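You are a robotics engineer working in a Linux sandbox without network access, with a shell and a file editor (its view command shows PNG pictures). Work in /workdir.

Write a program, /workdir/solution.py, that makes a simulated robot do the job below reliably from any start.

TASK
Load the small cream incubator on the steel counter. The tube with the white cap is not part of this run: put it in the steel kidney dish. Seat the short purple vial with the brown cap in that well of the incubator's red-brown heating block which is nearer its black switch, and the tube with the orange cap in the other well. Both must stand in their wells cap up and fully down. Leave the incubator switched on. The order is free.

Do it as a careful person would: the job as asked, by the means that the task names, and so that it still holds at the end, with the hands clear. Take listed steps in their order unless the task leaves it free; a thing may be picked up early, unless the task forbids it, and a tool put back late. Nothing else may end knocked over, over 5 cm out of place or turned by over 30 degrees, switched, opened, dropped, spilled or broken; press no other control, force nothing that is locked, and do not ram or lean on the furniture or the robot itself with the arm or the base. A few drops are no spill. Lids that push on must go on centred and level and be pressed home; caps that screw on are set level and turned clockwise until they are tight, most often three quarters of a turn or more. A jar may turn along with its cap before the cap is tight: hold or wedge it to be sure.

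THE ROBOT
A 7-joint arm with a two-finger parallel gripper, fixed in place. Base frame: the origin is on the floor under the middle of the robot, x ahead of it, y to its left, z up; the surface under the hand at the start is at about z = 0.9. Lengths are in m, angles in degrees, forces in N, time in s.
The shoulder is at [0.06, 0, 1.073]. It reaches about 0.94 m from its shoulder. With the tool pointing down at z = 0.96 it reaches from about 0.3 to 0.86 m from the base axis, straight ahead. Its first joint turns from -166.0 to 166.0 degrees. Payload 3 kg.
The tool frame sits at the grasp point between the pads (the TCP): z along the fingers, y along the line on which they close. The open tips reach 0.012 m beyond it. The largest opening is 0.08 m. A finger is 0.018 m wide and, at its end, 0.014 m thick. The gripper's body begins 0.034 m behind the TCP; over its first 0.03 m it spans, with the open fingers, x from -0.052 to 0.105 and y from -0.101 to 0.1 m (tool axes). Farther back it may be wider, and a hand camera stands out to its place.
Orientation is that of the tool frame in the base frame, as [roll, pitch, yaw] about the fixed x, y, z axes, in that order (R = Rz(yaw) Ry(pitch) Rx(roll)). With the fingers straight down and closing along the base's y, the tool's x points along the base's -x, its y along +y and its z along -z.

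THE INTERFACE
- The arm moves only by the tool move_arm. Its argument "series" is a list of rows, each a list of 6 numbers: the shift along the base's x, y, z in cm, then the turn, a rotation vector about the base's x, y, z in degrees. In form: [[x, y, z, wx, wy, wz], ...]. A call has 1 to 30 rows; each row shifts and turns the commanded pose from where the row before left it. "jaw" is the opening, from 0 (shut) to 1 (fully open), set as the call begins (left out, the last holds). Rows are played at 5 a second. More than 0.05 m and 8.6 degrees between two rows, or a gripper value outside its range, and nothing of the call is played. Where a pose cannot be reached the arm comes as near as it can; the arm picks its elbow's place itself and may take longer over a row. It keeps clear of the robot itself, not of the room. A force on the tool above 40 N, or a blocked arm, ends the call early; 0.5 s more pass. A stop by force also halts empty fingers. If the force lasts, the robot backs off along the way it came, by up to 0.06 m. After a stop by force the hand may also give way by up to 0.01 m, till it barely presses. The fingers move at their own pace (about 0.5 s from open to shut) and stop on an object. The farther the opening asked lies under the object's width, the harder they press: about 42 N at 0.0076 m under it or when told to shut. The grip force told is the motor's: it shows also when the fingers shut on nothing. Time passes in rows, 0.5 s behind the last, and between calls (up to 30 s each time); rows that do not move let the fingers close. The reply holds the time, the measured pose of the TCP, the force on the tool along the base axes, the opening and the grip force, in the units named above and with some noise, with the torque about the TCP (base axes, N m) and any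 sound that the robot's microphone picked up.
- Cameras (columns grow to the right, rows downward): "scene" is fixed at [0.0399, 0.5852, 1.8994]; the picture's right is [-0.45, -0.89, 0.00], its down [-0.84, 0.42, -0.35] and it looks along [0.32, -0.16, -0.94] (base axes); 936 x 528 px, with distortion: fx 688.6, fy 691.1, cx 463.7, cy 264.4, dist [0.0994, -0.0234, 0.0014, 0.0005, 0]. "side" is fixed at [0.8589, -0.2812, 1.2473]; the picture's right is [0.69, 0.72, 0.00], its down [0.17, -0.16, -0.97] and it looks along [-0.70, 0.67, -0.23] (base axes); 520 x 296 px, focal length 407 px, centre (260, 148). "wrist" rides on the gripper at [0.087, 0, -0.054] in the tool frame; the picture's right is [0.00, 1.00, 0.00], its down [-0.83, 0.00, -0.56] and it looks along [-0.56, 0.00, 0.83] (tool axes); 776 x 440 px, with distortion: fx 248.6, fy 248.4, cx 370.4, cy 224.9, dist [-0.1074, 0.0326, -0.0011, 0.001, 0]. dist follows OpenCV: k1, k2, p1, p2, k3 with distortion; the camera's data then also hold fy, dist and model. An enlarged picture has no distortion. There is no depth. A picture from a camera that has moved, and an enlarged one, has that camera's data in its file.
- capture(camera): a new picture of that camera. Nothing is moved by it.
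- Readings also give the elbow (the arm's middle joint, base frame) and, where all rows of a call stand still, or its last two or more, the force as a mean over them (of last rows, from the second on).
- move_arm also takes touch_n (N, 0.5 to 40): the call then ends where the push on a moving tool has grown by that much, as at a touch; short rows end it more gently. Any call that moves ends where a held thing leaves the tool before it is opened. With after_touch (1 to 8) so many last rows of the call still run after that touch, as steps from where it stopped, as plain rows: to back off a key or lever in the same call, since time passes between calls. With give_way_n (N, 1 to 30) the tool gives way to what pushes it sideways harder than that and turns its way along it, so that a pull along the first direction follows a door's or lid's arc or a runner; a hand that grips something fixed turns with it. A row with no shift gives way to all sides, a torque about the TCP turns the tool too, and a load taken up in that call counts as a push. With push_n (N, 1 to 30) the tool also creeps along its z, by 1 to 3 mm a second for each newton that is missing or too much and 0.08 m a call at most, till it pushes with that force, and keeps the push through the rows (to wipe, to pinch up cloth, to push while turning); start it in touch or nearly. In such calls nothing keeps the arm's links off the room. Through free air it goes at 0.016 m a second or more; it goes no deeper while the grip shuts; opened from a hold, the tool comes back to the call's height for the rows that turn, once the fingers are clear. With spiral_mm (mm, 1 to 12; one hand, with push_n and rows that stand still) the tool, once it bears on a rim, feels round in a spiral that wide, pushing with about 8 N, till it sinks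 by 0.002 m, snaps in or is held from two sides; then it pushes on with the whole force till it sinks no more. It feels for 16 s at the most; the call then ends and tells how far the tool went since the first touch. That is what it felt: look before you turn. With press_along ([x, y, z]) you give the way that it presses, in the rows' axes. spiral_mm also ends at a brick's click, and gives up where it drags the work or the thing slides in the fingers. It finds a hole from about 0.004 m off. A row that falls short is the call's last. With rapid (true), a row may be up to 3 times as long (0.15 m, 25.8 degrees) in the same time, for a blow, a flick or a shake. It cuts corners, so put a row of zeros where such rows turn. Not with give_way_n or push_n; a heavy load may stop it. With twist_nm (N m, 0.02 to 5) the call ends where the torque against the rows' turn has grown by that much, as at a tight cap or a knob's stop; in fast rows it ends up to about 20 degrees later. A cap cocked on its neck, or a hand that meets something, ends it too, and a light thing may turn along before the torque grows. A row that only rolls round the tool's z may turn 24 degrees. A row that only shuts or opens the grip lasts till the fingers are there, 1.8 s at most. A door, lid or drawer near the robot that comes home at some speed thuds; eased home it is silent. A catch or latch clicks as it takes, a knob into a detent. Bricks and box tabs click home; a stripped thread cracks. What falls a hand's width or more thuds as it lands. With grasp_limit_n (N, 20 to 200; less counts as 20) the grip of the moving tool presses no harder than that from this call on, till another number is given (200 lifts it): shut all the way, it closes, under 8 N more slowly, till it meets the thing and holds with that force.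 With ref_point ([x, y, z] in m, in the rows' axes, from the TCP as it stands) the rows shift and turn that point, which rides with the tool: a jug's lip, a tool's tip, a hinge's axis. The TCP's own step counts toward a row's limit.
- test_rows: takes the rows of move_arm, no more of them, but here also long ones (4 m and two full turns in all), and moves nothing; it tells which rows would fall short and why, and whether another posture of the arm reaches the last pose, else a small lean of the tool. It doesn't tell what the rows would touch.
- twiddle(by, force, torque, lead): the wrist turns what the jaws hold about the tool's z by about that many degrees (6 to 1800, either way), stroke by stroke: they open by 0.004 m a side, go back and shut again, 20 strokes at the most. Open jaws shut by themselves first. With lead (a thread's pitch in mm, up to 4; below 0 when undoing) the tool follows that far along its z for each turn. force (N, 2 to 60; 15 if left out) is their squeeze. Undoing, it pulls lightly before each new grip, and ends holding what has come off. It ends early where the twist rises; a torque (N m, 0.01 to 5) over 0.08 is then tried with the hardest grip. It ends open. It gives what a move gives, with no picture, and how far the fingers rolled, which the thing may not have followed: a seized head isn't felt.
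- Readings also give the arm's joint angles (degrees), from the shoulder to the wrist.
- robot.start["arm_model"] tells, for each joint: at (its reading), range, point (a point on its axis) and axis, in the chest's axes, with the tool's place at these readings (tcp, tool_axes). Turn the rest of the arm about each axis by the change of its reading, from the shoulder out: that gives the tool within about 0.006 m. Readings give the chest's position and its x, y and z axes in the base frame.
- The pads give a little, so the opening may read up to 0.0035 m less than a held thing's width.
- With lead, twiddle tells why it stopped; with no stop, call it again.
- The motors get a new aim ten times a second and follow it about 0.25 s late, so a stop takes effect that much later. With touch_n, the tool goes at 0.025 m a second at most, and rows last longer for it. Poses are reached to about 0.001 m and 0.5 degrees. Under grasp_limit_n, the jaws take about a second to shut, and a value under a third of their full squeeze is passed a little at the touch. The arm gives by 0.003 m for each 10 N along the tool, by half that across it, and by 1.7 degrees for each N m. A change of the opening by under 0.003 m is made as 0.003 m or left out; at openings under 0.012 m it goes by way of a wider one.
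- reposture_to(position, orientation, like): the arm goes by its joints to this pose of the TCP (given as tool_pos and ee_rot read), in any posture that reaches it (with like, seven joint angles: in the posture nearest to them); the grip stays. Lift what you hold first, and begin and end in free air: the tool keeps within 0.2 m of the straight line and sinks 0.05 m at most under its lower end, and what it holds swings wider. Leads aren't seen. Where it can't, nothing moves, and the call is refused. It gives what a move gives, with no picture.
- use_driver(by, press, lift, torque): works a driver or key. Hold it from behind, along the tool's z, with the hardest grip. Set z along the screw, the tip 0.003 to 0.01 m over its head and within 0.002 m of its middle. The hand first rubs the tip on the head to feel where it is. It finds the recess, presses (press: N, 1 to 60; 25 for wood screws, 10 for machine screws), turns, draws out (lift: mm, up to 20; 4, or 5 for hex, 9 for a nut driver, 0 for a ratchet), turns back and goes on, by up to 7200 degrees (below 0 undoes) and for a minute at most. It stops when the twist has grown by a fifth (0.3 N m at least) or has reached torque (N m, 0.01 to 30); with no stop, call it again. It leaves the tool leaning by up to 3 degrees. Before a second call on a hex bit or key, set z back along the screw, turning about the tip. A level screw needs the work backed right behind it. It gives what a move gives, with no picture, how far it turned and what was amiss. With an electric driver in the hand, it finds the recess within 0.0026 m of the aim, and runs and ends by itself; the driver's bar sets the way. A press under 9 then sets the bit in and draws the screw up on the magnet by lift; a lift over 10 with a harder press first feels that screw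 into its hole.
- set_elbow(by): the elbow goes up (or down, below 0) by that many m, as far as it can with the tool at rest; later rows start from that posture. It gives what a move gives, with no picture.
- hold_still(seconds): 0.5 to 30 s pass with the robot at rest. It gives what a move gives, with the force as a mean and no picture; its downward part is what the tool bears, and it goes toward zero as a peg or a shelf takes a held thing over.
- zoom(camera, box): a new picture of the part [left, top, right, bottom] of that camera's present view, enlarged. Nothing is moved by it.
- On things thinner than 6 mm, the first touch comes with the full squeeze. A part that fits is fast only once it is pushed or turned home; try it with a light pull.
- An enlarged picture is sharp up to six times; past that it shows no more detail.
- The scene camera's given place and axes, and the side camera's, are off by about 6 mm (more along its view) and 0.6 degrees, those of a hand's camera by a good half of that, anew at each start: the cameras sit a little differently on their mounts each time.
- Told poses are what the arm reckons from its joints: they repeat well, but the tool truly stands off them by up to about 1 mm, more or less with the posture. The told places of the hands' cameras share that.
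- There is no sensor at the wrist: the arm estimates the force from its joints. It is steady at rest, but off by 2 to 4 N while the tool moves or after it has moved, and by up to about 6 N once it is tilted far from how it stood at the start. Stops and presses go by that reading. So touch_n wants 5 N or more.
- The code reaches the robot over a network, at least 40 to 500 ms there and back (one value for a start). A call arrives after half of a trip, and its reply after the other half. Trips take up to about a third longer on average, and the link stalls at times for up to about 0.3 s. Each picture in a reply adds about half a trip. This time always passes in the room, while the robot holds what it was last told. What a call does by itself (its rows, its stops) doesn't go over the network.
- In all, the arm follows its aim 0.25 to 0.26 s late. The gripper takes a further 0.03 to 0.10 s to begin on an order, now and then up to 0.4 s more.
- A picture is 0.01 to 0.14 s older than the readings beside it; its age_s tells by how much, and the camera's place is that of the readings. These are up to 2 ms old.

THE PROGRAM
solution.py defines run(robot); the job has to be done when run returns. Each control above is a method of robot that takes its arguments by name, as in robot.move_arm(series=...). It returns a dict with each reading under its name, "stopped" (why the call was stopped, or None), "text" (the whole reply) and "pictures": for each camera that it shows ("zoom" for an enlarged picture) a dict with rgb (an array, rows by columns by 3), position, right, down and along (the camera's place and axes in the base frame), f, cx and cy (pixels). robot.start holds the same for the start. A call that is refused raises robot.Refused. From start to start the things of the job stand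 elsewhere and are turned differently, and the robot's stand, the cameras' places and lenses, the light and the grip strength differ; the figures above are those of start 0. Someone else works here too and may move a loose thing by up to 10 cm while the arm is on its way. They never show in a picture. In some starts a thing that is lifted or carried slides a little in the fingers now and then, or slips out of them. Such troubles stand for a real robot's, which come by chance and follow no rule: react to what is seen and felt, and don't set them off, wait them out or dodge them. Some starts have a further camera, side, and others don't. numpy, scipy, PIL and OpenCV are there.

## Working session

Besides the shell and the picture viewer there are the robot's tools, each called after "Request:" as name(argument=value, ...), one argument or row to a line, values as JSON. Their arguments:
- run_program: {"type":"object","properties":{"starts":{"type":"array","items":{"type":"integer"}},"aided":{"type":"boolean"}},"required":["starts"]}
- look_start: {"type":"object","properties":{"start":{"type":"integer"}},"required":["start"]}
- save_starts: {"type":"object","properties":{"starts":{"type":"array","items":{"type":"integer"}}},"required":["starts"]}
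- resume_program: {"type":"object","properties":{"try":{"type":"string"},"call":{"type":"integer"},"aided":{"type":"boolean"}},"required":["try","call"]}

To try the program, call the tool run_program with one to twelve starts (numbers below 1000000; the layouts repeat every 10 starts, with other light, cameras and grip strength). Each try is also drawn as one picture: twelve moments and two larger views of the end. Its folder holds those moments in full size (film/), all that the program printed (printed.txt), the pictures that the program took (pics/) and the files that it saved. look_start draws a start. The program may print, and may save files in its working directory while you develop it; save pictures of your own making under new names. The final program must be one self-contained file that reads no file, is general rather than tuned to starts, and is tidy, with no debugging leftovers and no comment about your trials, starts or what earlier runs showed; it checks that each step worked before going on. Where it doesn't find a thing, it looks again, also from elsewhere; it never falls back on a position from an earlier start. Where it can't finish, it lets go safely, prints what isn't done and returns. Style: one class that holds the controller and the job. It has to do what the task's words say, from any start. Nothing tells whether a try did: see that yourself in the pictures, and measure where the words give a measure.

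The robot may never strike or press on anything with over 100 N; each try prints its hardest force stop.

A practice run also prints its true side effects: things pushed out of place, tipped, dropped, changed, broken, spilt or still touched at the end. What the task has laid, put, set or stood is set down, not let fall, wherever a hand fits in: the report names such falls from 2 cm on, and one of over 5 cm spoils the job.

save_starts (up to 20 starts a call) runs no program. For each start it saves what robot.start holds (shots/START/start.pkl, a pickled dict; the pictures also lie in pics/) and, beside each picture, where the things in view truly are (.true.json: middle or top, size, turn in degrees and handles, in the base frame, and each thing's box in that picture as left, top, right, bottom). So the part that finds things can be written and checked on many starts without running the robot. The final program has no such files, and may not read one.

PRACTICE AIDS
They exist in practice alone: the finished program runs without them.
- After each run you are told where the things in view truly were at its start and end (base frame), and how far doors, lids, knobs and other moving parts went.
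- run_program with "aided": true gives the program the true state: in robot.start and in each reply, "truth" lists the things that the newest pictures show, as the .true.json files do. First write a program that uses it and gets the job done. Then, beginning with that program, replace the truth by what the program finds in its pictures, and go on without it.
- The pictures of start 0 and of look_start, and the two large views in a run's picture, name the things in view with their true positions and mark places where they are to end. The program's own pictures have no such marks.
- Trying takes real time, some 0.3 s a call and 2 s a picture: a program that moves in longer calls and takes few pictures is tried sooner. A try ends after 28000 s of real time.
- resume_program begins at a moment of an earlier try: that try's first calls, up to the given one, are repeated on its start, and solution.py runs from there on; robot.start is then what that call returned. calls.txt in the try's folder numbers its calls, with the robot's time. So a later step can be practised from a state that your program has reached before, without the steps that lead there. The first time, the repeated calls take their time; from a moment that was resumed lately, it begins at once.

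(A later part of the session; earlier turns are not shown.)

```bash
cd /workdir && cat src/head.py src/geo_fn.py src/arm.py
```

```text
"""Load the incubator: white-capped tube into the dish, vial and orange-capped tube into the wells, power on.

All planning is done in the bench frame: its origin lies on the counter under the middle of the
incubator, x points toward the wall, y toward the switch's side, z up. Lengths in m, angles in degrees.
"""
from collections import namedtuple
from itertools import product

import cv2
import numpy as np
from scipy.spatial.transform import Rotation

UP = np.array([0.0, 0.0, 1.0])
DOWN = np.diag([-1.0, 1.0, -1.0])

# A rod is a tube or the vial. `seen` is the score from which a close look counts as having found it.
Rod = namedtuple("Rod", "name length radius cap_radius cap_length body cap seen well")
WHITE = Rod("tube with the white cap", 0.080, 0.0079, 0.0089, 0.0143, "beige", "white", 0.6, None)
VIAL = Rod("purple vial", 0.052, 0.0066, 0.0080, 0.0154, "purple", "brown", 0.45, (0.021, 0.030))
ORANGE = Rod("tube with the orange cap", 0.080, 0.0079, 0.0089, 0.0143, "beige", "orange", 0.6, (0.021, -0.030))
RODS = (WHITE, VIAL, ORANGE)

Lie = namedtuple("Lie", "foot axis")  # where a rod is: the middle of its bottom, and the way to its cap
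Pose = namedtuple("Pose", "position axes")
Lead = namedtuple("Lead", "promise place close")  # a place to look at
View = namedtuple("View", "colour origin axes focal centre")  # colour: see colour_of; NaN where the fingers are

BLOCK_TOP, WELL_FLOOR = 0.048, 0.020
SWITCH_ON_END = np.array([-0.018, 0.050, 0.057])
DISPLAY, DISPLAY_FRAME = np.array([-0.0477, -0.0181, -0.0581, 0.0223, 0.0492]), 0.0029
BEVEL = 0.0008
FOOT_EDGES, LABEL_EDGES, NECK_EDGES, CAP_EDGES = slice(0, 14), slice(14, 26), slice(26, 30), slice(30, 40)
DISH_RIM, DISH_FLOOR = 0.042, 0.004
DISH_RADIUS, DISH_ARC = 0.1195, 43.7  # of its middle line
DISH_OUTER, DISH_INNER, DISH_BED = 0.040, 0.0355, 0.026  # half widths of its rim and of its floor
DISH_RIM_EDGES = 70  # how many segments of its outline run round the top
LOOKOUTS = [(-0.19, -0.04), (-0.21, -0.26), (-0.01, -0.12), (-0.20, -0.45), (0.04, 0.03), (0.0, -0.30)]
OPEN_GROUND = np.array([-0.18, -0.05, 0.0])  # the middle of the free part of the counter

# Colours in the terms of colour_of: lowest, highest, and how far they may stray beyond that.
COLOURS = {
    "red-brown": ((0, 0.40, 0.25), (9, 1.0, 0.9), (1, 0.12, 0.12)),
    "orange": ((0, 0.42, 0.30), (9, 0.75, 1.3), (1, 0.10, 0.12)),
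    "brown": ((0, 0.18, 0.12), (9, 0.45, 0.50), (1, 0.06, 0.08)),
    "purple": ((0, 0.10, -1.0), (9, 0.9, -0.18), (1, 0.045, 0.07)),
    "beige": ((4.1, 0.065, 0.09), (9, 0.18, 0.22), (0.4, 0.03, 0.04)),
    "white": ((4.1, -0.03, -0.03), (9, 0.06, 0.06), (0.5, 0.06, 0.05)),
}
CREAM = (5.0, 0.022, 0.062)  # the incubator's case, which sets the white balance

# What stands on the counter, as boxes: x from, x to, y from, y to, top.
CASE, SWITCH = (-0.070, 0.070, -0.070, 0.070, BLOCK_TOP), (-0.050, -0.018, 0.038, 0.062, 0.060)
SEALER_TABLE = (-0.062, 0.185, -0.488, -0.191, 0.042)
FURNITURE = [
    SEALER_TABLE,
    (-0.212, 0.500, 0.154, 0.700, 0.600),  # autoclave
    (-0.260, -0.200, 0.180, 0.700, 0.600),  # its controls
    (-0.110, -0.064, 0.120, 0.160, 0.010),  # its brackets
    (0.133, 0.180, 0.120, 0.160, 0.010),
    (0.095, 0.190, -0.190, -0.125, 0.125),  # the sealer's hinge
    (0.105, 0.180, -0.300, -0.170, 0.170),  # its arm
    (0.105, 0.180, -0.540, -0.300, 0.250),
    (-0.120, 0.500, -1.000, -0.640, 0.450),  # drying cabinet
    (-0.200, -0.120, -0.740, -0.660, 0.040),  # needle guide
    (0.320, 0.500, -1.000, 0.700, 0.900),  # wall
]
MAP_CORNER, MAP_CELL, MAP_SHAPE = np.array([-0.6, -1.0]), 0.002, (850, 550)

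# The hand behind its fingers, as boxes in the tool frame: low corner, high corner.
HAND = [
    ((-0.022, -0.101, -0.050), (0.022, 0.101, -0.036)),
    ((-0.030, -0.101, -0.130), (0.030, 0.101, -0.050)),
    ((-0.052, -0.040, -0.090), (-0.030, 0.040, -0.046)),
    ((0.070, -0.014, -0.090), (0.107, 0.014, -0.048)),
    ((0.030, -0.014, -0.110), (0.090, 0.014, -0.075)),
    ((-0.055, -0.055, -0.270), (0.055, 0.055, -0.110)),
]
WRIST_CAMERA = np.array([0.087, 0.0, -0.054])
YAWS = range(-60, 200, 30)
STILL = [0.0] * 6
FULL_GAP, GRIP_FORCE, TOUCH_FORCE = 0.08, 30, 6


class Setback(Exception):
    """A step did not work out; the job goes on from what the cameras then show."""


def unit(vector):
    vector = np.asarray(vector, float)
    return vector / np.maximum(np.linalg.norm(vector, axis=-1, keepdims=True), 1e-9)


def rotation(vector):
    return Rotation.from_rotvec(vector, degrees=True).as_matrix()


def turn_between(axes, goal):
    return Rotation.from_matrix(goal @ axes.T).as_rotvec(degrees=True)


def alike(pose, other):
    return np.linalg.norm(pose.position - other.position) < 0.012 and np.linalg.norm(turn_between(pose.axes, other.axes)) < 6


def heading(vector):
    return np.degrees(np.arctan2(vector[1], vector[0]))


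def hand_axes(yaw, lean_x=0.0, lean_y=0.0):
    """Tool axes of a hand that points down, is turned by yaw and then leant about a level axis."""
    return rotation([lean_x, lean_y, 0]) @ rotation(yaw * UP) @ DOWN


def box_points(low, high, step=0.01):
    ticks = [np.linspace(a, b, int(np.ceil((b - a) / step)) + 1) for a, b in zip(low, high)]
    return np.stack(np.meshgrid(*ticks), -1).reshape(-1, 3)


def finger_points(gap):
    """Points of the two fingers in the tool frame, one array each."""
    finger = box_points((-0.009, 0.0, -0.036), (0.009, 0.014, 0.012), 0.006)
    finger[:, 1] = gap / 2 + finger[:, 1] * (1 + 23 * (0.012 - finger[:, 2]))
    return finger, finger * [1, -1, 1]


def along(rod, lie, count=9):
    """Points on a rod's axis, from its foot to its top."""
    return lie.foot + np.linspace(0, rod.length, count)[:, None] * lie.axis


def side_grip(station, pitch, skew=0):
    """The lie in the tool frame of a rod that is taken this far from its foot, with the fingers just off the ground."""
    axis = rotation([0, -pitch, 0])[:, 0]
    down = np.sign(axis[0]) * np.cross(axis, [0, 1, 0])
    axis = rotation(skew * down) @ axis
    return Lie((0.012 * down[2] + 0.009 * abs(down[0]) - 0.0065) * down - station * axis, axis)


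def colour_of(rgb):
    """Brightness, red over green and green over blue, as logarithms: shade leaves the last two alone."""
    red, green, blue = np.moveaxis(np.log(np.float32(rgb) + 6), -1, 0)
    return np.stack([(red + green + blue) / 3, red - green, green - blue], -1)


def remount(view, error):
    """A view as it is when the camera sits off its told place by this shift and turn."""
    return view._replace(origin=view.origin + view.axes @ error[:3], axes=view.axes @ rotation(error[3:]))


def project(view, points):
    seen = (points - view.origin) @ view.axes
    return view.centre + view.focal * seen[..., :2] / np.maximum(seen[..., 2:], 1e-3)


def sample(image, pixels):
    """An image's values at an array of pixel positions; NaN outside it."""
    flat = np.float32(pixels).reshape(-1, 2)
    padded = np.resize(flat, (len(flat) // 1000 + 1, 1000, 2))
    values = cv2.remap(image, padded, None, cv2.INTER_LINEAR, borderValue=[np.nan] * 4)
    return values.reshape(-1, *image.shape[2:])[:len(flat)].reshape(*pixels.shape[:-1], *image.shape[2:])


def blank_out(view, points):
    """Mark the part of a view that these points span as unknown."""
    cv2.fillConvexPoly(view.colour, cv2.convexHull(np.int32(project(view, points))), [np.nan] * 3)


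def level_grid(centre, reach, cell):
    """A square grid of points at the centre's height; columns run along x, rows along y."""
    ticks = np.arange(-round(reach / cell), round(reach / cell) + 1) * cell
    return centre + np.stack([*np.meshgrid(ticks, ticks), np.zeros((len(ticks),) * 2)], -1)


def placed(points, x, y, yaw):
    return points @ rotation(yaw * UP).T + [x, y, 0]


def segments(corners, step=0.005):
    """A chain of points, cut into short segments."""
    chain = np.vstack([np.linspace(a, b, int(np.linalg.norm(b - a) / step) + 2)[:-1]
                       for a, b in zip(corners, corners[1:])] + [corners[-1]])
    return np.stack([chain[:-1], chain[1:]], 1)


def find_edges(view, outline, reach, darker):
    """Look across each segment of an outline for a step in colour.

    Gives the steps' pixels, the segments' normals in metres per pixel, and the steps' strengths (NaN if hidden).
    """
    ends = project(view, outline)
    tangent = unit(ends[:, 1] - ends[:, 0])
    normal = np.c_[-tangent[:, 1], tangent[:, 0]]
    scale = view.focal / np.maximum((outline.mean(1) - view.origin) @ view.axes[:, 2], 0.01)
    shares = np.linspace(-1, 1, 41)
    offsets = shares * (reach * scale)[:, None]
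    width = np.maximum(1.0, scale * max(0.0002, reach / 12))[:, None]
    base = ends[:, :1] + np.linspace(0.05, 0.95, 10)[:, None] * (ends[:, 1:] - ends[:, :1])
    sides = [sample(view.colour, base[:, None] + (offsets + side * width)[..., None, None] * normal[:, None, None]).mean(2)
             for side in (1, -1)]
    step = sides[0] - sides[1]
    strength = np.maximum(-step[..., 0], 0) if darker else np.linalg.norm(step * [1, 2, 2], axis=-1)
    best = np.argmax(np.nan_to_num(strength) * np.exp(-shares ** 2), axis=1)
    rows = np.arange(len(best))
    found = np.where(np.isnan(strength[:, 20]), np.nan, strength[rows, best])
    return ends.mean(1) + offsets[rows, best, None] * normal, normal / scale[:, None], found


def fit(outline, guess, spread, views, reaches, darker=False, with_mount=False):
    """Fit a model to the edges in some views; give its parameters and the share of its visible outline that was met.

    outline(parameters, view) gives the model's edges as segments. Each parameter is held to its guess
    by its spread. With a mount, the last six parameters are the camera's mounting error.
    """
    def seen(parameters, view):
        view = remount(view, parameters[-6:]) if with_mount else view
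        return view, outline(parameters, view)

    def misses(parameters):
        middles = np.vstack([project(*seen(parameters, view)).mean(1) for view in views])
        return np.sum((middles - pixels) * normals, axis=1)

    guess, spread = np.asarray(guess, float), np.asarray(spread, float)
    parameters = guess.copy()
    for reach in reaches:
        found = [find_edges(*seen(parameters, view), reach, darker) for view in views]
        pixels, normals, strength = (np.concatenate(part) for part in zip(*found))
        trust = np.nan_to_num(strength ** 2 / (strength ** 2 + 0.06 ** 2))
        slopes = np.column_stack([100 * (misses(parameters + 0.01 * step) - misses(parameters)) for step in np.diag(spread)])
        for _ in range(4):
            miss = misses(parameters)
            weighted = slopes.T * trust / (miss ** 2 + (reach / 4) ** 2)
            parameters = parameters - spread * np.linalg.solve(
                weighted @ slopes + np.eye(len(guess)), weighted @ miss + (parameters - guess) / spread)
    visible = ~np.isnan(strength)
    met = trust * (np.abs(misses(parameters)) < reaches[-1] / 3)
    return parameters, met.sum() / max(visible.sum(), 0.4 * len(visible))


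def softened(view, size, point):
    """A view without the details under this size at the distance of a point."""
    pixels = size * view.focal / np.linalg.norm(point - view.origin)
    return view._replace(colour=cv2.GaussianBlur(view.colour, (0, 0), max(pixels, 0.3)))


def likeness(colour, name):
    """How well colours agree with a named one, from 0 to 1."""
    low, high, give = np.float32(COLOURS[name])
    return np.exp(-np.sum(((colour - np.clip(colour, low, high)) / give) ** 2, axis=-1))


def search_level(view, centre, reach, outline, red=np.zeros((0, 3))):
    """Try a level pattern at every place and turn; give the best score and its x, y and yaw.

    The picture should be darker on the right of each segment of the outline, and red-brown at the red points.
    """
    cell = max(0.002, reach / 200)
    grid = level_grid(centre, reach, cell)
    colour = sample(softened(view, cell, centre).colour, project(view, grid))
    slope = np.nan_to_num(np.stack(np.gradient(colour[..., 0])[::-1], -1))
    slope /= np.sqrt(np.sum(slope ** 2, -1, keepdims=True) + 0.04 ** 2)
    layers = np.float32(np.dstack([slope, np.nan_to_num(likeness(colour, "red-brown"))]))
    points = np.vstack([outline.mean(1), red])
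    weights = np.vstack([unit(np.cross(UP, outline[:, 1] - outline[:, 0])) / len(outline), np.tile(UP, (len(red), 1)) / max(len(red), 1)])
    half = int(np.linalg.norm(points[:, :2], axis=1).max() / cell) + 1
    best = -np.inf, None
    for yaw in range(0, 360, 4):
        kernels = np.zeros((2 * half + 1, 2 * half + 1, 3), np.float32)
        columns, rows = np.int32(np.round(placed(points, 0, 0, yaw)[:, :2].T / cell)) + half
        np.add.at(kernels, (rows, columns), placed(weights, 0, 0, yaw))
        score = sum(cv2.filter2D(layers[..., i], -1, kernels[..., i], borderType=cv2.BORDER_CONSTANT) for i in range(3))
        if score.max() > best[0]:
            best = score.max(), np.array([*grid.reshape(-1, 3)[score.argmax(), :2], yaw])
    return best


def rectangle(x0, x1, y0, y1, z):
    return np.array([[x0, y0, z], [x0, y1, z], [x1, y1, z], [x1, y0, z], [x0, y0, z]])


def to_cells(points):
    """The column and row of a height map in which each point lies."""
    return np.int32(np.clip(np.round((points[..., :2] - MAP_CORNER) / MAP_CELL), 0, np.array(MAP_SHAPE[::-1]) - 1))


def painted(outlines):
    """A height map of level outlines, the later ones painted over the earlier ones."""
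    heights = np.zeros(MAP_SHAPE, np.float32)
    for outline in outlines:
        cv2.fillPoly(heights, [to_cells(outline)], float(outline[0, 2]))
    return heights


def rod_top(rod, lie):
    """A level outline that covers a rod."""
    ends = along(rod, lie, 2)
    ring = rod.cap_radius * np.array([rotation(angle * UP)[0] for angle in range(0, 360, 30)])
    hull = cv2.convexHull(np.float32(np.vstack(ends[:, None] + ring)[:, :2]))[:, 0]
    return np.c_[hull, np.full(len(hull), ends[:, 2].max() + rod.cap_radius * np.linalg.norm(lie.axis[:2]))]


def height_at(heights, points):
    cells = to_cells(points)
    return heights[cells[..., 1], cells[..., 0]]


def clearance(heights, points, pose):
    """How far these points of the hand are above what stands under them."""
    points = pose.position + points @ pose.axes.T
    return np.min(points[:, 2] - height_at(heights, points))


def dish_rim(dish, half_width=DISH_OUTER, height=DISH_RIM):
    """A contour of the dish, which is a band of even width round an arc, as a clockwise chain of points."""
    def ray(angles):
        return np.c_[-np.sin(np.radians(angles)), -np.cos(np.radians(angles)), np.zeros(len(angles))]

    arc = ray(np.linspace(-DISH_ARC, DISH_ARC, 21))
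    end = DISH_RADIUS * arc[-1] + half_width * ray(DISH_ARC + np.arange(12, 180, 12))
    chain = np.vstack([(DISH_RADIUS + half_width) * arc, end, (DISH_RADIUS - half_width) * arc[::-1], end[::-1] * [-1, 1, 1]])
    return placed(np.vstack([chain, chain[0]]) + [0, DISH_RADIUS, height], *dish)
< truncated lines 321-386 >
...epth[..., 0] > 0) & np.all(np.abs(crossing[..., :2]) < 0.069, axis=-1)
    cap = (lie.foot + (rod.length - rod.cap_length + 0.003) * lie.axis - eye)[..., None, :]
    behind = np.linalg.norm(np.cross(cap, unit(middles - eye)), axis=-1) < rod.cap_radius
    behind[..., NECK_EDGES.start:] = False
    return in_well(middles + 0.002 * UP), hidden, behind


def rod_score(rod, lies, view, margin, unseen):
    """How well the colours this far inside and outside a rod's outline suit it, from 0 to 1, for each of many lies.

    What is out of the picture or behind a finger counts as `unseen`.
    """
    outline = rod_outline(rod, lies, view.origin)
    middles = outline.mean(-2)
    outward = margin * unit(np.cross(middles - view.origin, outline[..., 1, :] - outline[..., 0, :]))
    inside, outside = (sample(view.colour, project(view, middles + sign * outward)) for sign in (-1, 1))
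    difference = np.sum(((inside - outside) * np.float32([1, 2, 2])) ** 2, axis=-1)
    edge = difference / (difference + 0.08 ** 2) * (1 - 0.7 * likeness(outside, rod.body))
    body = likeness(inside, rod.body)
    body_or_label = np.maximum(body, 0.8 * likeness(inside, "white"))
    cover = covered(rod, lies, outline, view.origin)
    score = 1.0
    for part, suits in ((FOOT_EDGES, body), (LABEL_EDGES, body_or_label), (CAP_EDGES, likeness(inside, rod.cap)),
                        (NECK_EDGES, body_or_label * likeness(outside, rod.cap))):
        values = np.select(cover, [0.6, unseen, 0.35], np.nan_to_num(suits * edge, nan=unseen))[..., part]
        score = score * values.mean(-1) ** 0.25
    return score


def shifted(rod, lies, steps, axes):
    """Lies moved by steps: shifts along these axes, then turns about them through the rod's middle."""
    turns = Rotation.from_rotvec((steps[..., 3:] @ axes.T).reshape(-1, 3), degrees=True)
    axis = turns.apply(np.broadcast_to(lies.axis, steps[..., 3:].shape).reshape(-1, 3).copy()).reshape(steps[..., 3:].shape)
    return Lie(lies.foot + rod.length / 2 * (lies.axis - axis) + steps[..., :3] @ axes.T, axis)


def match_rod(rod, lies, spreads, odds, view, unseen, axes=np.eye(3)):
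    """Of many lies, each with its freedom to move and its odds, find the one that suits a view best: (score, lie)."""
    if not len(odds):
        return 0.0, None
    soft = softened(view, 0.0004, lies.foot.mean(0))
    scores = odds * rod_score(rod, lies, soft, 0.004, unseen)
    chosen = []
    while len(chosen) < 12 and scores.max() > 0:
        best = scores.argmax()
        chosen.append(best)
        scores[(np.linalg.norm(lies.foot - lies.foot[best], axis=1) < 0.007)
               & (lies.axis @ lies.axis[best] > 0.96) & (odds == odds[best])] = 0
    if not chosen:
        return 0.0, None
    seeds, spreads, odds = Lie(lies.foot[chosen, None], lies.axis[chosen, None]), spreads[chosen, None], odds[chosen, None]
    steps, rows = np.zeros((len(chosen), 1, 6)), np.arange(len(chosen))
    noise = np.random.default_rng(0)
    for margin in (0.003, 0.0025, 0.002, 0.0015, 0.0012, 0.001, 0.001):
        trials = steps + spreads * margin / 0.005 * noise.normal(size=(80, 6)) * np.linspace(0, 1.5, 80)[:, None]
        scores = odds * rod_score(rod, shifted(rod, seeds, trials, axes), soft, margin, unseen)
        best = np.argmax(scores - 0.01 * np.sum((trials / spreads) ** 2, axis=-1), axis=1)
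        steps, scores = trials[rows, best, None], scores[rows, best]
    best = scores.argmax()
    lie = Lie(*(part[best, 0] for part in shifted(rod, seeds, steps, axes)))
    return scores[best], fit_rod(rod, lie, view, spreads[best, 0], axes)


def fit_rod(rod, lie, view, spread, axes):
    """Bring a rod's lie onto the edges close by in a view."""
    in_sight = ~np.any(covered(rod, lie, rod_outline(rod, lie, view.origin), view.origin), axis=0)
    steps, _ = fit(lambda steps, _: rod_outline(rod, shifted(rod, lie, steps, axes), view.origin)[in_sight],
                   np.zeros(6), spread, [view], (0.0015, 0.001, 0.001))
    return shifted(rod, lie, steps, axes)


def overlap(rod, lie, other, other_lie):
    return np.linalg.norm(along(rod, lie, 17)[:, None] - along(other, other_lie, 17), axis=-1).min() < 0.009


class IncubatorLoader:
    def __init__(self, robot):
        self.robot = robot
        self.reading = robot.start
        self.bench = Pose(np.array([0.0, 0.0, 0.9]), np.eye(3))
        self.hand_body = np.vstack([box_points(low, high) for low, high in HAND])
        self.mount_error = np.zeros(6)  # of the wrist camera: shift, then turn, in its own axes
        self.room = np.zeros(3)  # x, y, yaw of the furniture, which stays behind if the incubator is moved
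        self.dish = None  # x, y, yaw
        self.lies = {}  # where each rod was last seen
        self.held = None  # the rod in the fingers
        self.grip = None  # its lie in the tool frame
        self.tints = {}  # each camera's colour cast
        self.misses = []  # the poses from which a grasp has failed
        self.upsets = 0  # how often something has happened that may have moved things
        self.tracked = 0  # that count when the incubator was last measured

    # ---------------------------------------------------------------- the arm

    @property
    def hand(self):
        axes = Rotation.from_euler("xyz", self.reading["ee_rot"], degrees=True).as_matrix()
        return Pose(self.to_bench(self.reading["tool_pos"]), self.bench.axes.T @ axes)

    @property
    def gap(self):
        return self.reading["finger_gap"]

    @property
    def shoulder(self):
        model = self.robot.start["arm_model"]
        return self.to_bench(np.add(self.robot.start["chest position"], model["point"][0]))

    def to_bench(self, point):
        return (np.asarray(point, float) - self.bench.position) @ self.bench.axes

    def rows(self, poses, start=None):
        """The rows that lead the hand through these poses."""
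        poses = [start or self.hand, *poses]
        return [[*(100 * self.bench.axes @ (b.position - a.position)).tolist(),
                 *(self.bench.axes @ turn_between(a.axes, b.axes)).tolist()] for a, b in zip(poses, poses[1:])]

    def play(self, rows, **options):
        """Play rows; tell whether a touch ended them. Any other stop is a setback."""
        for first in range(0, len(rows), 30):
            self.reading = self.robot.move_arm(series=rows[first:first + 30], **options)
            stop = self.reading["stopped"]
            if self.held and self.gap < 0.008:
                rod, self.held = self.held, None
                self.lies[rod] = self.lie_in_bench(self.grip)
                raise Setback(f"the {rod.name} slipped out of the fingers")
            if stop and "as was asked" in stop:
                return True
            if stop:
                raise Setback(stop)
        return False

    def move(self, position, axes=None, step=0.02, **options):
        """Move the hand on a straight line; tell whether a touch ended it."""
        row = np.array(self.rows([Pose(np.asarray(position), self.hand.axes if axes is None else axes)])[0])
        count = int(max(np.linalg.norm(row[:3]) / (100 * step), np.linalg.norm(row[3:]) / 8)) + 1
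        return self.play([(row / count).tolist()] * count, **options)

    def feel(self, position, axes=None, force=TOUCH_FORCE):
        """Move the hand slowly until it touches something; tell whether it did."""
        return self.move(position, axes, step=0.0025, touch_n=force)

    def keep_elbow_up(self):
        """Lift the elbow if it has swung out to one side, where the forearm could meet the furniture."""
        wrist = self.hand.position - 0.2 * self.hand.axes[:, 2]
        sideways = unit(np.cross(UP, wrist - self.shoulder))
        if abs((self.to_bench(self.reading["elbow"]) - self.shoulder) @ sideways) > 0.13:
            self.reading = self.robot.set_elbow(by=0.3)

    def rise(self, height):
        self.move(self.hand.position + height * UP)

    def set_gap(self, gap):
        self.play([STILL] * 2, jaw=float(np.clip(gap / FULL_GAP, 0, 1)), grasp_limit_n=GRIP_FORCE)

    def in_reach(self, poses):
        kept = np.unique(np.linspace(0, len(poses) - 1, 30).round().astype(int))
        try:
            return not self.robot.test_rows(series=self.rows([poses[i] for i in kept])).get("would fall short")
        except self.robot.Refused:
            return False

    def posture(self, pose):
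        """A pose as x, y, z, yaw and lean, with the yaw counted within the wrist's range."""
        back = -pose.axes[:, 2]
        lean = unit(np.cross(UP, back)) * np.degrees(np.arccos(np.clip(back[2], -1, 1)))
        middle = heading(pose.position - self.shoulder) + 45
        yaw = heading((rotation(-lean) @ pose.axes @ DOWN)[:, 0])
        return np.array([*pose.position, middle + (yaw - middle + 180) % 360 - 180, *lean[:2]])

    def effort(self, pose):
        """How awkward a pose is for the arm, in degrees of turning; infinite if it is out of the question."""
        goal, now = self.posture(pose), self.posture(self.hand)
        home = self.shoulder - pose.position
        roll = abs(goal[3] - heading(-home) - 45)
        lean = np.linalg.norm(goal[4:])
        back = -pose.axes[:, 2]
        outward = 1 - unit(back[:2]) @ unit(home[:2])
        wrist = 0.207 * back + 0.088 * unit(home - (home @ back) * back)
        stretch = np.linalg.norm(wrist - home)
        if roll > 140 or lean > 58 or lean * outward > 45 or not 0.18 < stretch < 0.715:
            return np.inf
        return (0.3 * np.linalg.norm(goal[3:] - now[3:]) + lean * (0.5 + outward) + 2 * max(0, roll - 110)
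                + 3000 * max(0, stretch - 0.695) + 1000 * max(0, 0.28 - stretch))

    # ---------------------------------------------------------------- keeping clear

    def box_tops(self, furniture, margin=0.0):
        """The outlines of the tops of the incubator and of some furniture."""
        growth = margin * np.array([-1, 1, -1, 1, 0])
        return [*(rectangle(*(box + growth)) for box in (CASE, SWITCH)),
                *(placed(rectangle(*(box + growth)), *self.room) for box in furniture)]

    def height_map(self, margin, without=None):
        """The height of what stands on the counter, leaving out one rod, grown sideways by the margin."""
        outlines = self.box_tops(FURNITURE) + ([] if self.dish is None else [dish_rim(self.dish)])
        outlines += [rod_top(rod, lie) for rod, lie in self.lies.items() if rod not in (self.held, without)]
        size = 2 * round(margin / MAP_CELL) + 1
        return cv2.dilate(painted(sorted(outlines, key=lambda outline: outline[0, 2])),
                          cv2.getStructuringElement(cv2.MORPH_ELLIPSE, (size, size)))

    def height_maps(self, without=None):
        return [self.height_map(margin, without) for margin in (0.002, 0.006, 0.012)]

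    def over_dish(self, point):
        if self.dish is None:
            return False
        return cv2.pointPolygonTest(np.float32(dish_rim(self.dish)[:, :2]), point[:2].tolist(), False) > 0

    def hand_points(self, gap, with_load=False):
        parts = [self.hand_body, *finger_points(gap)]
        if with_load and self.held:
            ring = self.held.cap_radius * np.array([[0, 1, 0], [0, -1, 0], *np.cross(self.grip.axis, [[0, 1, 0], [0, -1, 0]])])
            parts.append((along(self.held, self.grip)[:, None] + ring).reshape(-1, 3))
        return np.vstack(parts)

    def route(self, postures, heights, points):
        """Poses through these postures, raised as far as the hand and its load need."""
        path = [postures[0]]
        for a, b in zip(postures, postures[1:]):
            count = int(max(np.linalg.norm((b - a)[:3]) / 0.02, (abs(b[3] - a[3]) + np.linalg.norm((b - a)[4:])) / 8)) + 1
            path += list(np.linspace(a, b, count + 1)[1:])
        poses = [Pose(p[:3], hand_axes(*p[3:])) for p in path]
        needed = np.array([p.position[2] + max(0, 0.010 - clearance(heights, points, p)) for p in poses])
        steps = np.abs(np.arange(len(poses))[:, None] - np.arange(len(poses)))
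        raised = np.array([p.position[2] < z for p, z in zip(poses, needed)])
        levels = np.max(needed - 0.02 * np.where(raised, np.maximum(steps - 1, 0), steps), axis=1)
        climb = np.linspace(path[0][2], levels[0], int(np.ceil((levels[0] - path[0][2]) / 0.02)) + 1)[1:]
        return [Pose(np.array([*p.position[:2], z]), p.axes)
                for p, z in [*((poses[0], z) for z in climb), *zip(poses[1:], levels[1:])]]

    def travel(self, goal, *onward):
        """Go to a pose, or as low over it as is clear, on a low route that the arm can follow.

        Tells whether there was such a route, and one after which the onward poses are in reach.
        """
        heights, points = self.height_map(0.012), self.hand_points(self.gap, with_load=True)
        start, end = self.posture(self.hand), self.posture(goal)
        leaning = min(np.linalg.norm(start[4:]), np.linalg.norm(end[4:])) > 20
        plans = [] if leaning and np.linalg.norm((end - start)[3:]) > 30 else [[start, end]]
        for x, y in [start[:2], end[:2], (-0.2, -0.1), (-0.12, -0.04)]:
            upright = [np.array([x, y, (start[2] + end[2]) / 2, yaw, 0, 0]) for yaw in (start[3], end[3])]
            plans += [[start, upright[0], end], [start, upright[1], end], [start, *upright, end]]
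        ceiling = max(start[2], end[2], 0.25) + 0.03
        routes = [self.route(plan, heights, points) for plan in plans]
        routes = [r for r in routes if max(p.position[2] for p in r) < ceiling]
        routes.sort(key=lambda r: sum(0.1 + p.position[2] for p in r))
        for poses in routes[:4]:
            if self.in_reach([*poses, *onward]):
                self.follow(poses)
                return not onward or self.in_reach(onward)
        return False

    def follow(self, poses):
        """Lead the hand through these poses in short legs, and see to the elbow between them."""
        for leg in np.array_split(np.arange(len(poses)), len(poses) // 12 + 1):
            self.play(self.rows([poses[i] for i in leg]))
            if not alike(self.hand, poses[leg[-1]]):
                raise Setback("the arm could not follow its route")
            self.keep_elbow_up()

    def travel_to_any(self, options, above=0.0):
        """Of options that begin with an effort and a pose, go to this height above the easiest in reach, and return it."""
        options = [option for option in options if option[0] < np.inf and sum(alike(option[1], pose) for pose in self.misses) < 2]
        for option in sorted(options, key=lambda option: option[0])[:8]:
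            pose = option[1]
            if self.travel(Pose(pose.position + above * UP, pose.axes), pose) if above else self.travel(pose):
                return option
        return None

    def lie_in_bench(self, grip):
        return Lie(self.hand.position + self.hand.axes @ grip.foot, self.hand.axes @ grip.axis)
```

```bash
cd /workdir && cat src/eye.py src/find.py
```

```text
    # ---------------------------------------------------------------- pictures

    def view_of(self, picture, camera):
        """A picture as a view in the bench frame, without distortion, colour cast or fingers."""
        colour, focal = colour_of(picture["rgb"]), picture["f"]
        if camera not in self.tints:
            self.tints[camera] = np.median(colour.reshape(-1, 3), axis=0) * np.float32([0, 1, 1])
        colour -= self.tints[camera]
        centre = np.array([picture["cx"], picture["cy"]])
        if "dist" in picture:
            lens = np.array([[focal, 0, centre[0]], [0, picture["fy"], centre[1]], [0, 0, 1]])
            ideal = np.array([[focal, 0, centre[0]], [0, focal, centre[1]], [0, 0, 1]])
            colour = sample(colour, cv2.initUndistortRectifyMap(
                lens, np.asarray(picture["dist"], float), None, ideal, colour.shape[1::-1], cv2.CV_32FC2)[0])
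        axes = self.bench.axes.T @ np.column_stack([picture["right"], picture["down"], picture["along"]])
        view = View(colour, self.to_bench(picture["position"]), axes, focal, centre)
        if camera == "wrist":
            view = remount(view, self.mount_error)
            for finger in finger_points(self.gap + 0.003):
                blank_out(view, self.hand.position + finger @ self.hand.axes.T)
        return view

    def capture(self, camera="wrist"):
        return self.view_of(self.robot.capture(camera=camera)["pictures"][camera], camera)

    def close_up(self, points, margin):
        """An enlarged wrist view of what lies around these points."""
        start = self.robot.start
        picture = start["pictures"]["wrist"]
        tool = Rotation.from_euler("xyz", start["ee_rot"], degrees=True).as_matrix()
        extent = np.array([margin, margin, min(margin, 0.03)])
        corners = (points[:, None] + box_points(-extent, extent, 1)).reshape(-1, 3)
        as_at_start = start["tool_pos"] + (corners - self.hand.position) @ self.hand.axes @ tool.T
        seen = (as_at_start - picture["position"]) @ np.column_stack([picture["right"], picture["down"], picture["along"]])
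        flat = np.clip(seen[:, :2] / np.maximum(seen[:, 2:], 0.01), -1.6, 1.6)
        lens = np.array([[picture["f"], 0, picture["cx"]], [0, picture["f"], picture["cy"]], [0, 0, 1]])
        pixels = cv2.projectPoints(np.c_[flat, np.ones(len(flat))], np.zeros(3), np.zeros(3), lens,
                                   np.asarray(picture.get("dist", np.zeros(5)), float))[0][:, 0]
        size = np.array(picture["rgb"].shape[1::-1])
        span = size * np.clip(np.max(np.ptp(pixels, axis=0) / size), 0.2, 1)
        low = np.clip((pixels.min(0) + pixels.max(0) - span) / 2, 0, size - span)
        reply = self.robot.zoom(camera="wrist", box=[int(edge) for edge in (*low, *(low + span))])
        return self.view_of(reply["pictures"]["zoom"], "wrist")

    def other_yaws(self):
        """Turns of the hand that give another view than the present one."""
        return self.posture(self.hand)[3] + np.array([-90, -60, -30, 30, 60, 90])

    def look_at(self, point, distance, yaws=YAWS, leans=(-15, 0, 15, 30), slant=(0, 90)):
        """Aim the wrist camera at a point, past the fingers and at a slant within these bounds; tell whether it could."""
        sight = unit([-0.35, 0, 1])
        tip_home = unit(np.cross(UP, self.shoulder - point))[:2]
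        turns = [hand_axes(yaw, *(lean * tip_home)) for yaw in yaws for lean in leans]
        poses = [Pose(point - axes @ (WRIST_CAMERA + distance * sight), axes) for axes in turns
                 if slant[0] <= np.degrees(np.arccos(-axes[2] @ sight)) <= slant[1]]
        heights, points = self.height_map(0.016), self.hand_points(self.gap, with_load=True)
        options = [(self.effort(pose), pose) for pose in poses if clearance(heights, points, pose) > -0.03]
        return self.travel_to_any(options) is not None

    # ---------------------------------------------------------------- finding things

    def find_bench(self):
        """Find the incubator and set the bench frame on it; draw the hand back and look about if it is hidden."""
        unknown, height = self.bench, max(self.hand.position[2], 0.35)
        for yaw in (None, 0, 45, -45, 90, -90):
            if yaw is not None:
                self.bench = unknown
                self.rise(height - self.hand.position[2])
                self.move(placed(np.array([0.33, 0, height]), 0, 0, yaw), hand_axes(yaw))
            for camera in ("scene", "wrist"):
                self.bench = unknown
                score, place = search_level(self.capture(camera), np.array([0.2, 0, BLOCK_TOP]), 0.85, *incubator_pattern())
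                if score > 1.1:
                    self.shift_bench(*place[:2], 0, place[2])
                    if self.measure_bench():
                        return True
        return False

    def shift_bench(self, x, y, z, yaw):
        position, axes = self.bench
        self.bench = Pose(position + axes @ [x, y, z], axes @ rotation(yaw * UP))

    def measure_bench(self):
        """Look at the incubator from several sides, to fix its place and the wrist camera's mounting."""
        middle = BLOCK_TOP * UP
        self.look_at(middle + [-0.02, -0.03, 0], 0.27)
        score, place = search_level(self.close_up(middle[None], 0.1), middle, 0.15, *incubator_pattern())
        if score < 1.1:
            return False
        self.shift_bench(*place[:2], 0, place[2])
        views = []
        for yaw, leans, distance in ((0, (0, 20), 0.22), (100, (0, 20), 0.17), (180, (20, 30), 0.2), (50, (35,), 0.2)):
            if len(views) < 3 and self.look_at(middle, distance, yaws=(yaw, yaw + 15), leans=leans):
                views.append(self.close_up(rectangle(*CASE), 0.005))
        if len(views) < 2:
            return False
        found, met = fit(display_outline, np.zeros(10), [0.01, 0.01, 0.0004, 2] + [0.0035] * 3 + [0.3] * 3, views,
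                         (0.012, 0.012, 0.008, 0.006, 0.004, 0.003, 0.002, 0.001, 0.001), darker=True, with_mount=True)
        if met < 0.45:
            return False
        view = remount(views[0], found[4:])
        cream = placed(box_points((-0.064, -0.06, BLOCK_TOP), (-0.052, 0.06, BLOCK_TOP), 0.002), *found[[0, 1, 3]])
        self.tints["wrist"] += np.nanmedian(sample(view.colour, project(view, cream)), axis=0) - np.float32(CREAM)
        self.shift_bench(*found[:4])
        self.mount_error = found[4:]
        return True

    def track_incubator(self):
        """Look down on the incubator, and move the bench frame after it if it has shifted; tell whether it was seen."""
        middle = np.array([-0.015, -0.01, BLOCK_TOP])
        if not self.look_at(middle, 0.2, slant=(0, 25)):
            return False
        view = self.close_up(middle[None], 0.12)
        score, (x, y, yaw) = search_level(view, middle, 0.2, *incubator_pattern())
        (x, y, _, yaw), met = fit(display_outline, [x, y, 0, (yaw + 180) % 360 - 180], [0.003, 0.003, 0.0001, 3], [view],
                                  (0.006, 0.004, 0.003, 0.002, 0.001, 0.001), darker=True)
        if score < 1.1 or met < 0.45:
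            return False
        self.tracked = self.upsets
        if np.hypot(x, y) > 0.002 or abs(yaw) > 1.5:
            shift, turn = np.array([x, y, 0]), rotation(yaw * UP)
            self.shift_bench(x, y, 0, yaw)
            self.room = (self.room - shift) @ turn - yaw * UP
            self.dish = None if self.dish is None else (self.dish - shift) @ turn - yaw * UP
            self.lies.update({rod: Lie((lie.foot - shift) @ turn, lie.axis @ turn)
                              for rod, lie in self.lies.items() if np.abs(lie.foot[:2]).max() > CASE[1]})
        return True

    def fit_dish(self, view, guess, least):
        """Take the dish's place from a view, if it shows there with at least this score."""
        dish, _ = fit(dish_outline, guess, [0.004, 0.004, 3], [view], (0.006, 0.004, 0.003, 0.002, 0.002), darker=True)
        if dish_score(dish, view) < least:
            return False
        self.dish = dish
        return True

    def find_dish(self):
        """Look for the dish until it has been measured from right above."""
        places = ([] if self.dish is None else [self.dish[:2]]) + sorted(LOOKOUTS, key=lambda place: place[0])
        for place in places:
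            for count in range(3):
                centre = np.array([*place, DISH_RIM])
                if not self.look_at(centre, 0.3, self.other_yaws() if count else YAWS, slant=(0, 22)):
                    break
                view = self.close_up(centre[None], 0.15)
                score, guess = search_level(view, centre, 0.3, dish_outline(np.zeros(3))[:DISH_RIM_EDGES])
                if score < 0.5:
                    break
                if score > 0.6 and np.linalg.norm(guess[:2] - place) < 0.07 and self.fit_dish(view, guess, 0.3):
                    return True
                place = guess[:2]
        return False

    def support_map(self):
        """The height of the surface that would bear a rod whose axis lay over each place."""
        outlines = self.box_tops([SEALER_TABLE], 0.002)
        outlines += [rectangle(x - 0.002, x + 0.002, y - 0.002, y + 0.002, WELL_FLOOR) for x, y in (VIAL.well, ORANGE.well)]
        if self.dish is not None:
            outlines += [dish_rim(self.dish, width, top) for width, top in (
                (DISH_OUTER - 0.004, DISH_RIM), (DISH_INNER - 0.007, DISH_RIM / 2), (DISH_BED - 0.003, DISH_FLOOR))]
        return painted(outlines)

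    def resting_lies(self, rod, centre, reach):
        """The ways in which a rod can stand, lie or lean within this reach of a point."""
        heights = self.support_map()
        everywhere = level_grid(centre * [1, 1, 0], reach, 0.004).reshape(-1, 3)
        steps = cv2.morphologyEx(heights, cv2.MORPH_GRADIENT, np.ones((round(rod.length / MAP_CELL),) * 2))
        by_a_step = everywhere[height_at(steps, everywhere) > 0]
        floor = everywhere + height_at(heights, everywhere)[:, None] * UP
        feet, axes = [floor, floor + rod.length * UP], [np.tile(sign * UP, (len(floor), 1)) for sign in (1, -1)]
        stations = np.linspace(-0.5, 0.5, 9) * rod.length
        for pitch in range(-60, 61, 12):
            places = by_a_step if pitch else everywhere
            for yaw in range(0, 360, 12):
                axis = rotation(yaw * UP) @ rotation([0, -pitch, 0])[:, 0]
                needed = height_at(heights, places + stations[:, None, None] * axis) - stations[:, None] * axis[2]
                stable = np.abs(needed[:4].max(0) - needed[5:].max(0)) < 0.08 * rod.length
                lift = needed.max(0)[stable] + rod.radius * np.linalg.norm(axis[:2]) + 0.0005
                feet.append(places[stable] + lift[:, None] * UP - rod.length / 2 * axis)
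                axes.append(np.tile(axis, (stable.sum(), 1)))
        return Lie(np.float32(np.vstack(feet)), np.float32(np.vstack(axes)))

    def locate(self, rod, view, centre, reach):
        """The resting lie of a rod near a point that suits a view best: (score, lie)."""
        lies = self.resting_lies(rod, centre, reach)
        sunk = in_well(lies.foot + rod.length / 4 * lies.axis)
        low_part = lies.foot + rod.length / 6 * lies.axis
        pixels = project(view, low_part + rod.radius * unit(view.origin - low_part))
        kept = sunk | (likeness(sample(softened(view, 0.001, centre).colour, pixels), rod.body) > 0.3)
        lies, sunk = Lie(lies.foot[kept], lies.axis[kept]), sunk[kept]
        upright = lies.axis[:, 2] > 0.99
        usual = upright | (np.abs(lies.axis[:, 2]) < 0.1)
        spreads = np.where(usual[:, None], [0.003, 0.003, 0.0002, 0.3, 0.3, 6], [0.003, 0.003, 0.002, 6, 6, 6])
        spreads[sunk & upright] = 0.002, 0.002, 0.0002, 3, 3, 1
        return match_rod(rod, lies, spreads, np.where(usual, 1, 0.8), view, 0.1)

    def glance(self, centre, reach):
        """Look for all rods within this reach of a point; give the score and lie of each that has a place to itself."""
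        view = self.close_up(centre[None], reach)
        found = [(*self.locate(rod, view, centre, reach), rod) for rod in RODS if rod is not self.held]
        sightings = {}
        for score, lie, rod in sorted(found, key=lambda entry: -entry[0]):
            if score > 0.2 and not any(overlap(rod, lie, other, seen[1]) for other, seen in sightings.items()):
                sightings[rod] = score, lie
                if score > rod.seen + 0.15:
                    self.lies[rod] = lie
        return sightings

    def find(self, rod):
        """Look for a rod where it last was, then all over the counter, and closely at whatever resembles it."""
        leads = [Lead(promise, place, False) for promise in (0.35, 0.1) for place in LOOKOUTS]
        if rod in self.lies:
            leads += [Lead(promise, along(rod, self.lies[rod]).mean(0)[:2], True) for promise in (2, 0.5)]
        for count in range(30):
            if not leads:
                break
            leads.sort(key=lambda lead: -lead.promise)
            _, place, close = leads.pop(0)
            centre = np.array([*place, 0.015])
            centre += height_at(self.support_map(), centre) * UP
            if not self.look_at(centre, 0.22 if close else 0.3, self.other_yaws() if count else YAWS, slant=(27, 45)):
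                continue
            score, lie = self.glance(centre, 0.1 if close else 0.15).get(rod, (0, None))
            if lie is None:
                continue
            middle = along(rod, lie).mean(0)[:2]
            centred = close and np.linalg.norm(middle - place) < 0.04
            if score > rod.seen + (0 if centred else 0.15):
                self.lies[rod] = lie
                return True
            if not centred:
                leads.append(Lead(score, middle, True))
        return False

    def spot(self, rod):
        """Measure a rod's lie from where the hand is; tell whether it is still about where it was."""
        points = along(rod, self.lies[rod])
        score, lie = self.locate(rod, self.close_up(points, 0.02), points.mean(0), 0.02)
        if score > rod.seen:
            self.lies[rod] = lie
        return score > rod.seen

    def spot_dish(self):
        """Measure the dish past the held rod; tell whether it is still about where it was."""
        view = self.capture()
        stout = self.held._replace(radius=0.010, cap_radius=0.011)
        blank_out(view, rod_outline(stout, self.lie_in_bench(self.grip), view.origin).reshape(-1, 3))
        return self.fit_dish(view, self.dish, 0.5)

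    def see_grip(self):
        """Measure how the held rod sits in the fingers, in which it may have slid."""
        rod, expected, (position, axes) = self.held, self.lie_in_bench(self.grip), self.hand
        view = self.close_up(along(rod, expected), 0.02)
        out_of_shade = view._replace(colour=view.colour + np.float32([1, 0, 0]))
        shifts = np.arange(-8, 9) * 0.003
        steps = np.array([(x, 0, z, 0, turn, 0) for x in shifts for z in shifts for turn in range(-48, 49, 6)])
        lies = shifted(rod, expected, steps, axes)
        between_pads = np.linalg.norm(np.cross(position + 0.003 * axes[:, 2] - lies.foot, lies.axis), axis=1) < 0.016
        odds = between_pads * np.where(steps.any(axis=1), 0.87, 1)
        spreads = np.tile([0.002, 0.0005, 0.002, 0.5, 2, 0.5], (len(steps), 1))
        score, lie = match_rod(rod, lies, spreads, odds, out_of_shade, 0.3, axes)
        if score > 0.4:
            self.grip = Lie((lie.foot - position) @ axes, lie.axis @ axes)
        else:
            self.play([STILL])

    def display_lit(self):
        """Tell whether the incubator's display shows dark characters."""
        x0, x1, y0, y1, z = DISPLAY + np.array([1, -1, 1, -1, 0]) * (DISPLAY_FRAME + 0.002)
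        if not self.track_incubator():
            raise Setback("the incubator's display is not in sight")
        view = softened(self.close_up(rectangle(*DISPLAY), 0.01), 0.0002, z * UP)
        face = np.stack(np.meshgrid(np.arange(x0, x1, 0.0004), np.arange(y0, y1, 0.0004), [z]), -1)[:, :, 0]
        brightness = np.nan_to_num(sample(view.colour, project(view, face))[..., 0], nan=9)
        return np.mean(cv2.morphologyEx(brightness, cv2.MORPH_BLACKHAT, np.ones((9, 9))) > 0.25) > 0.02
```

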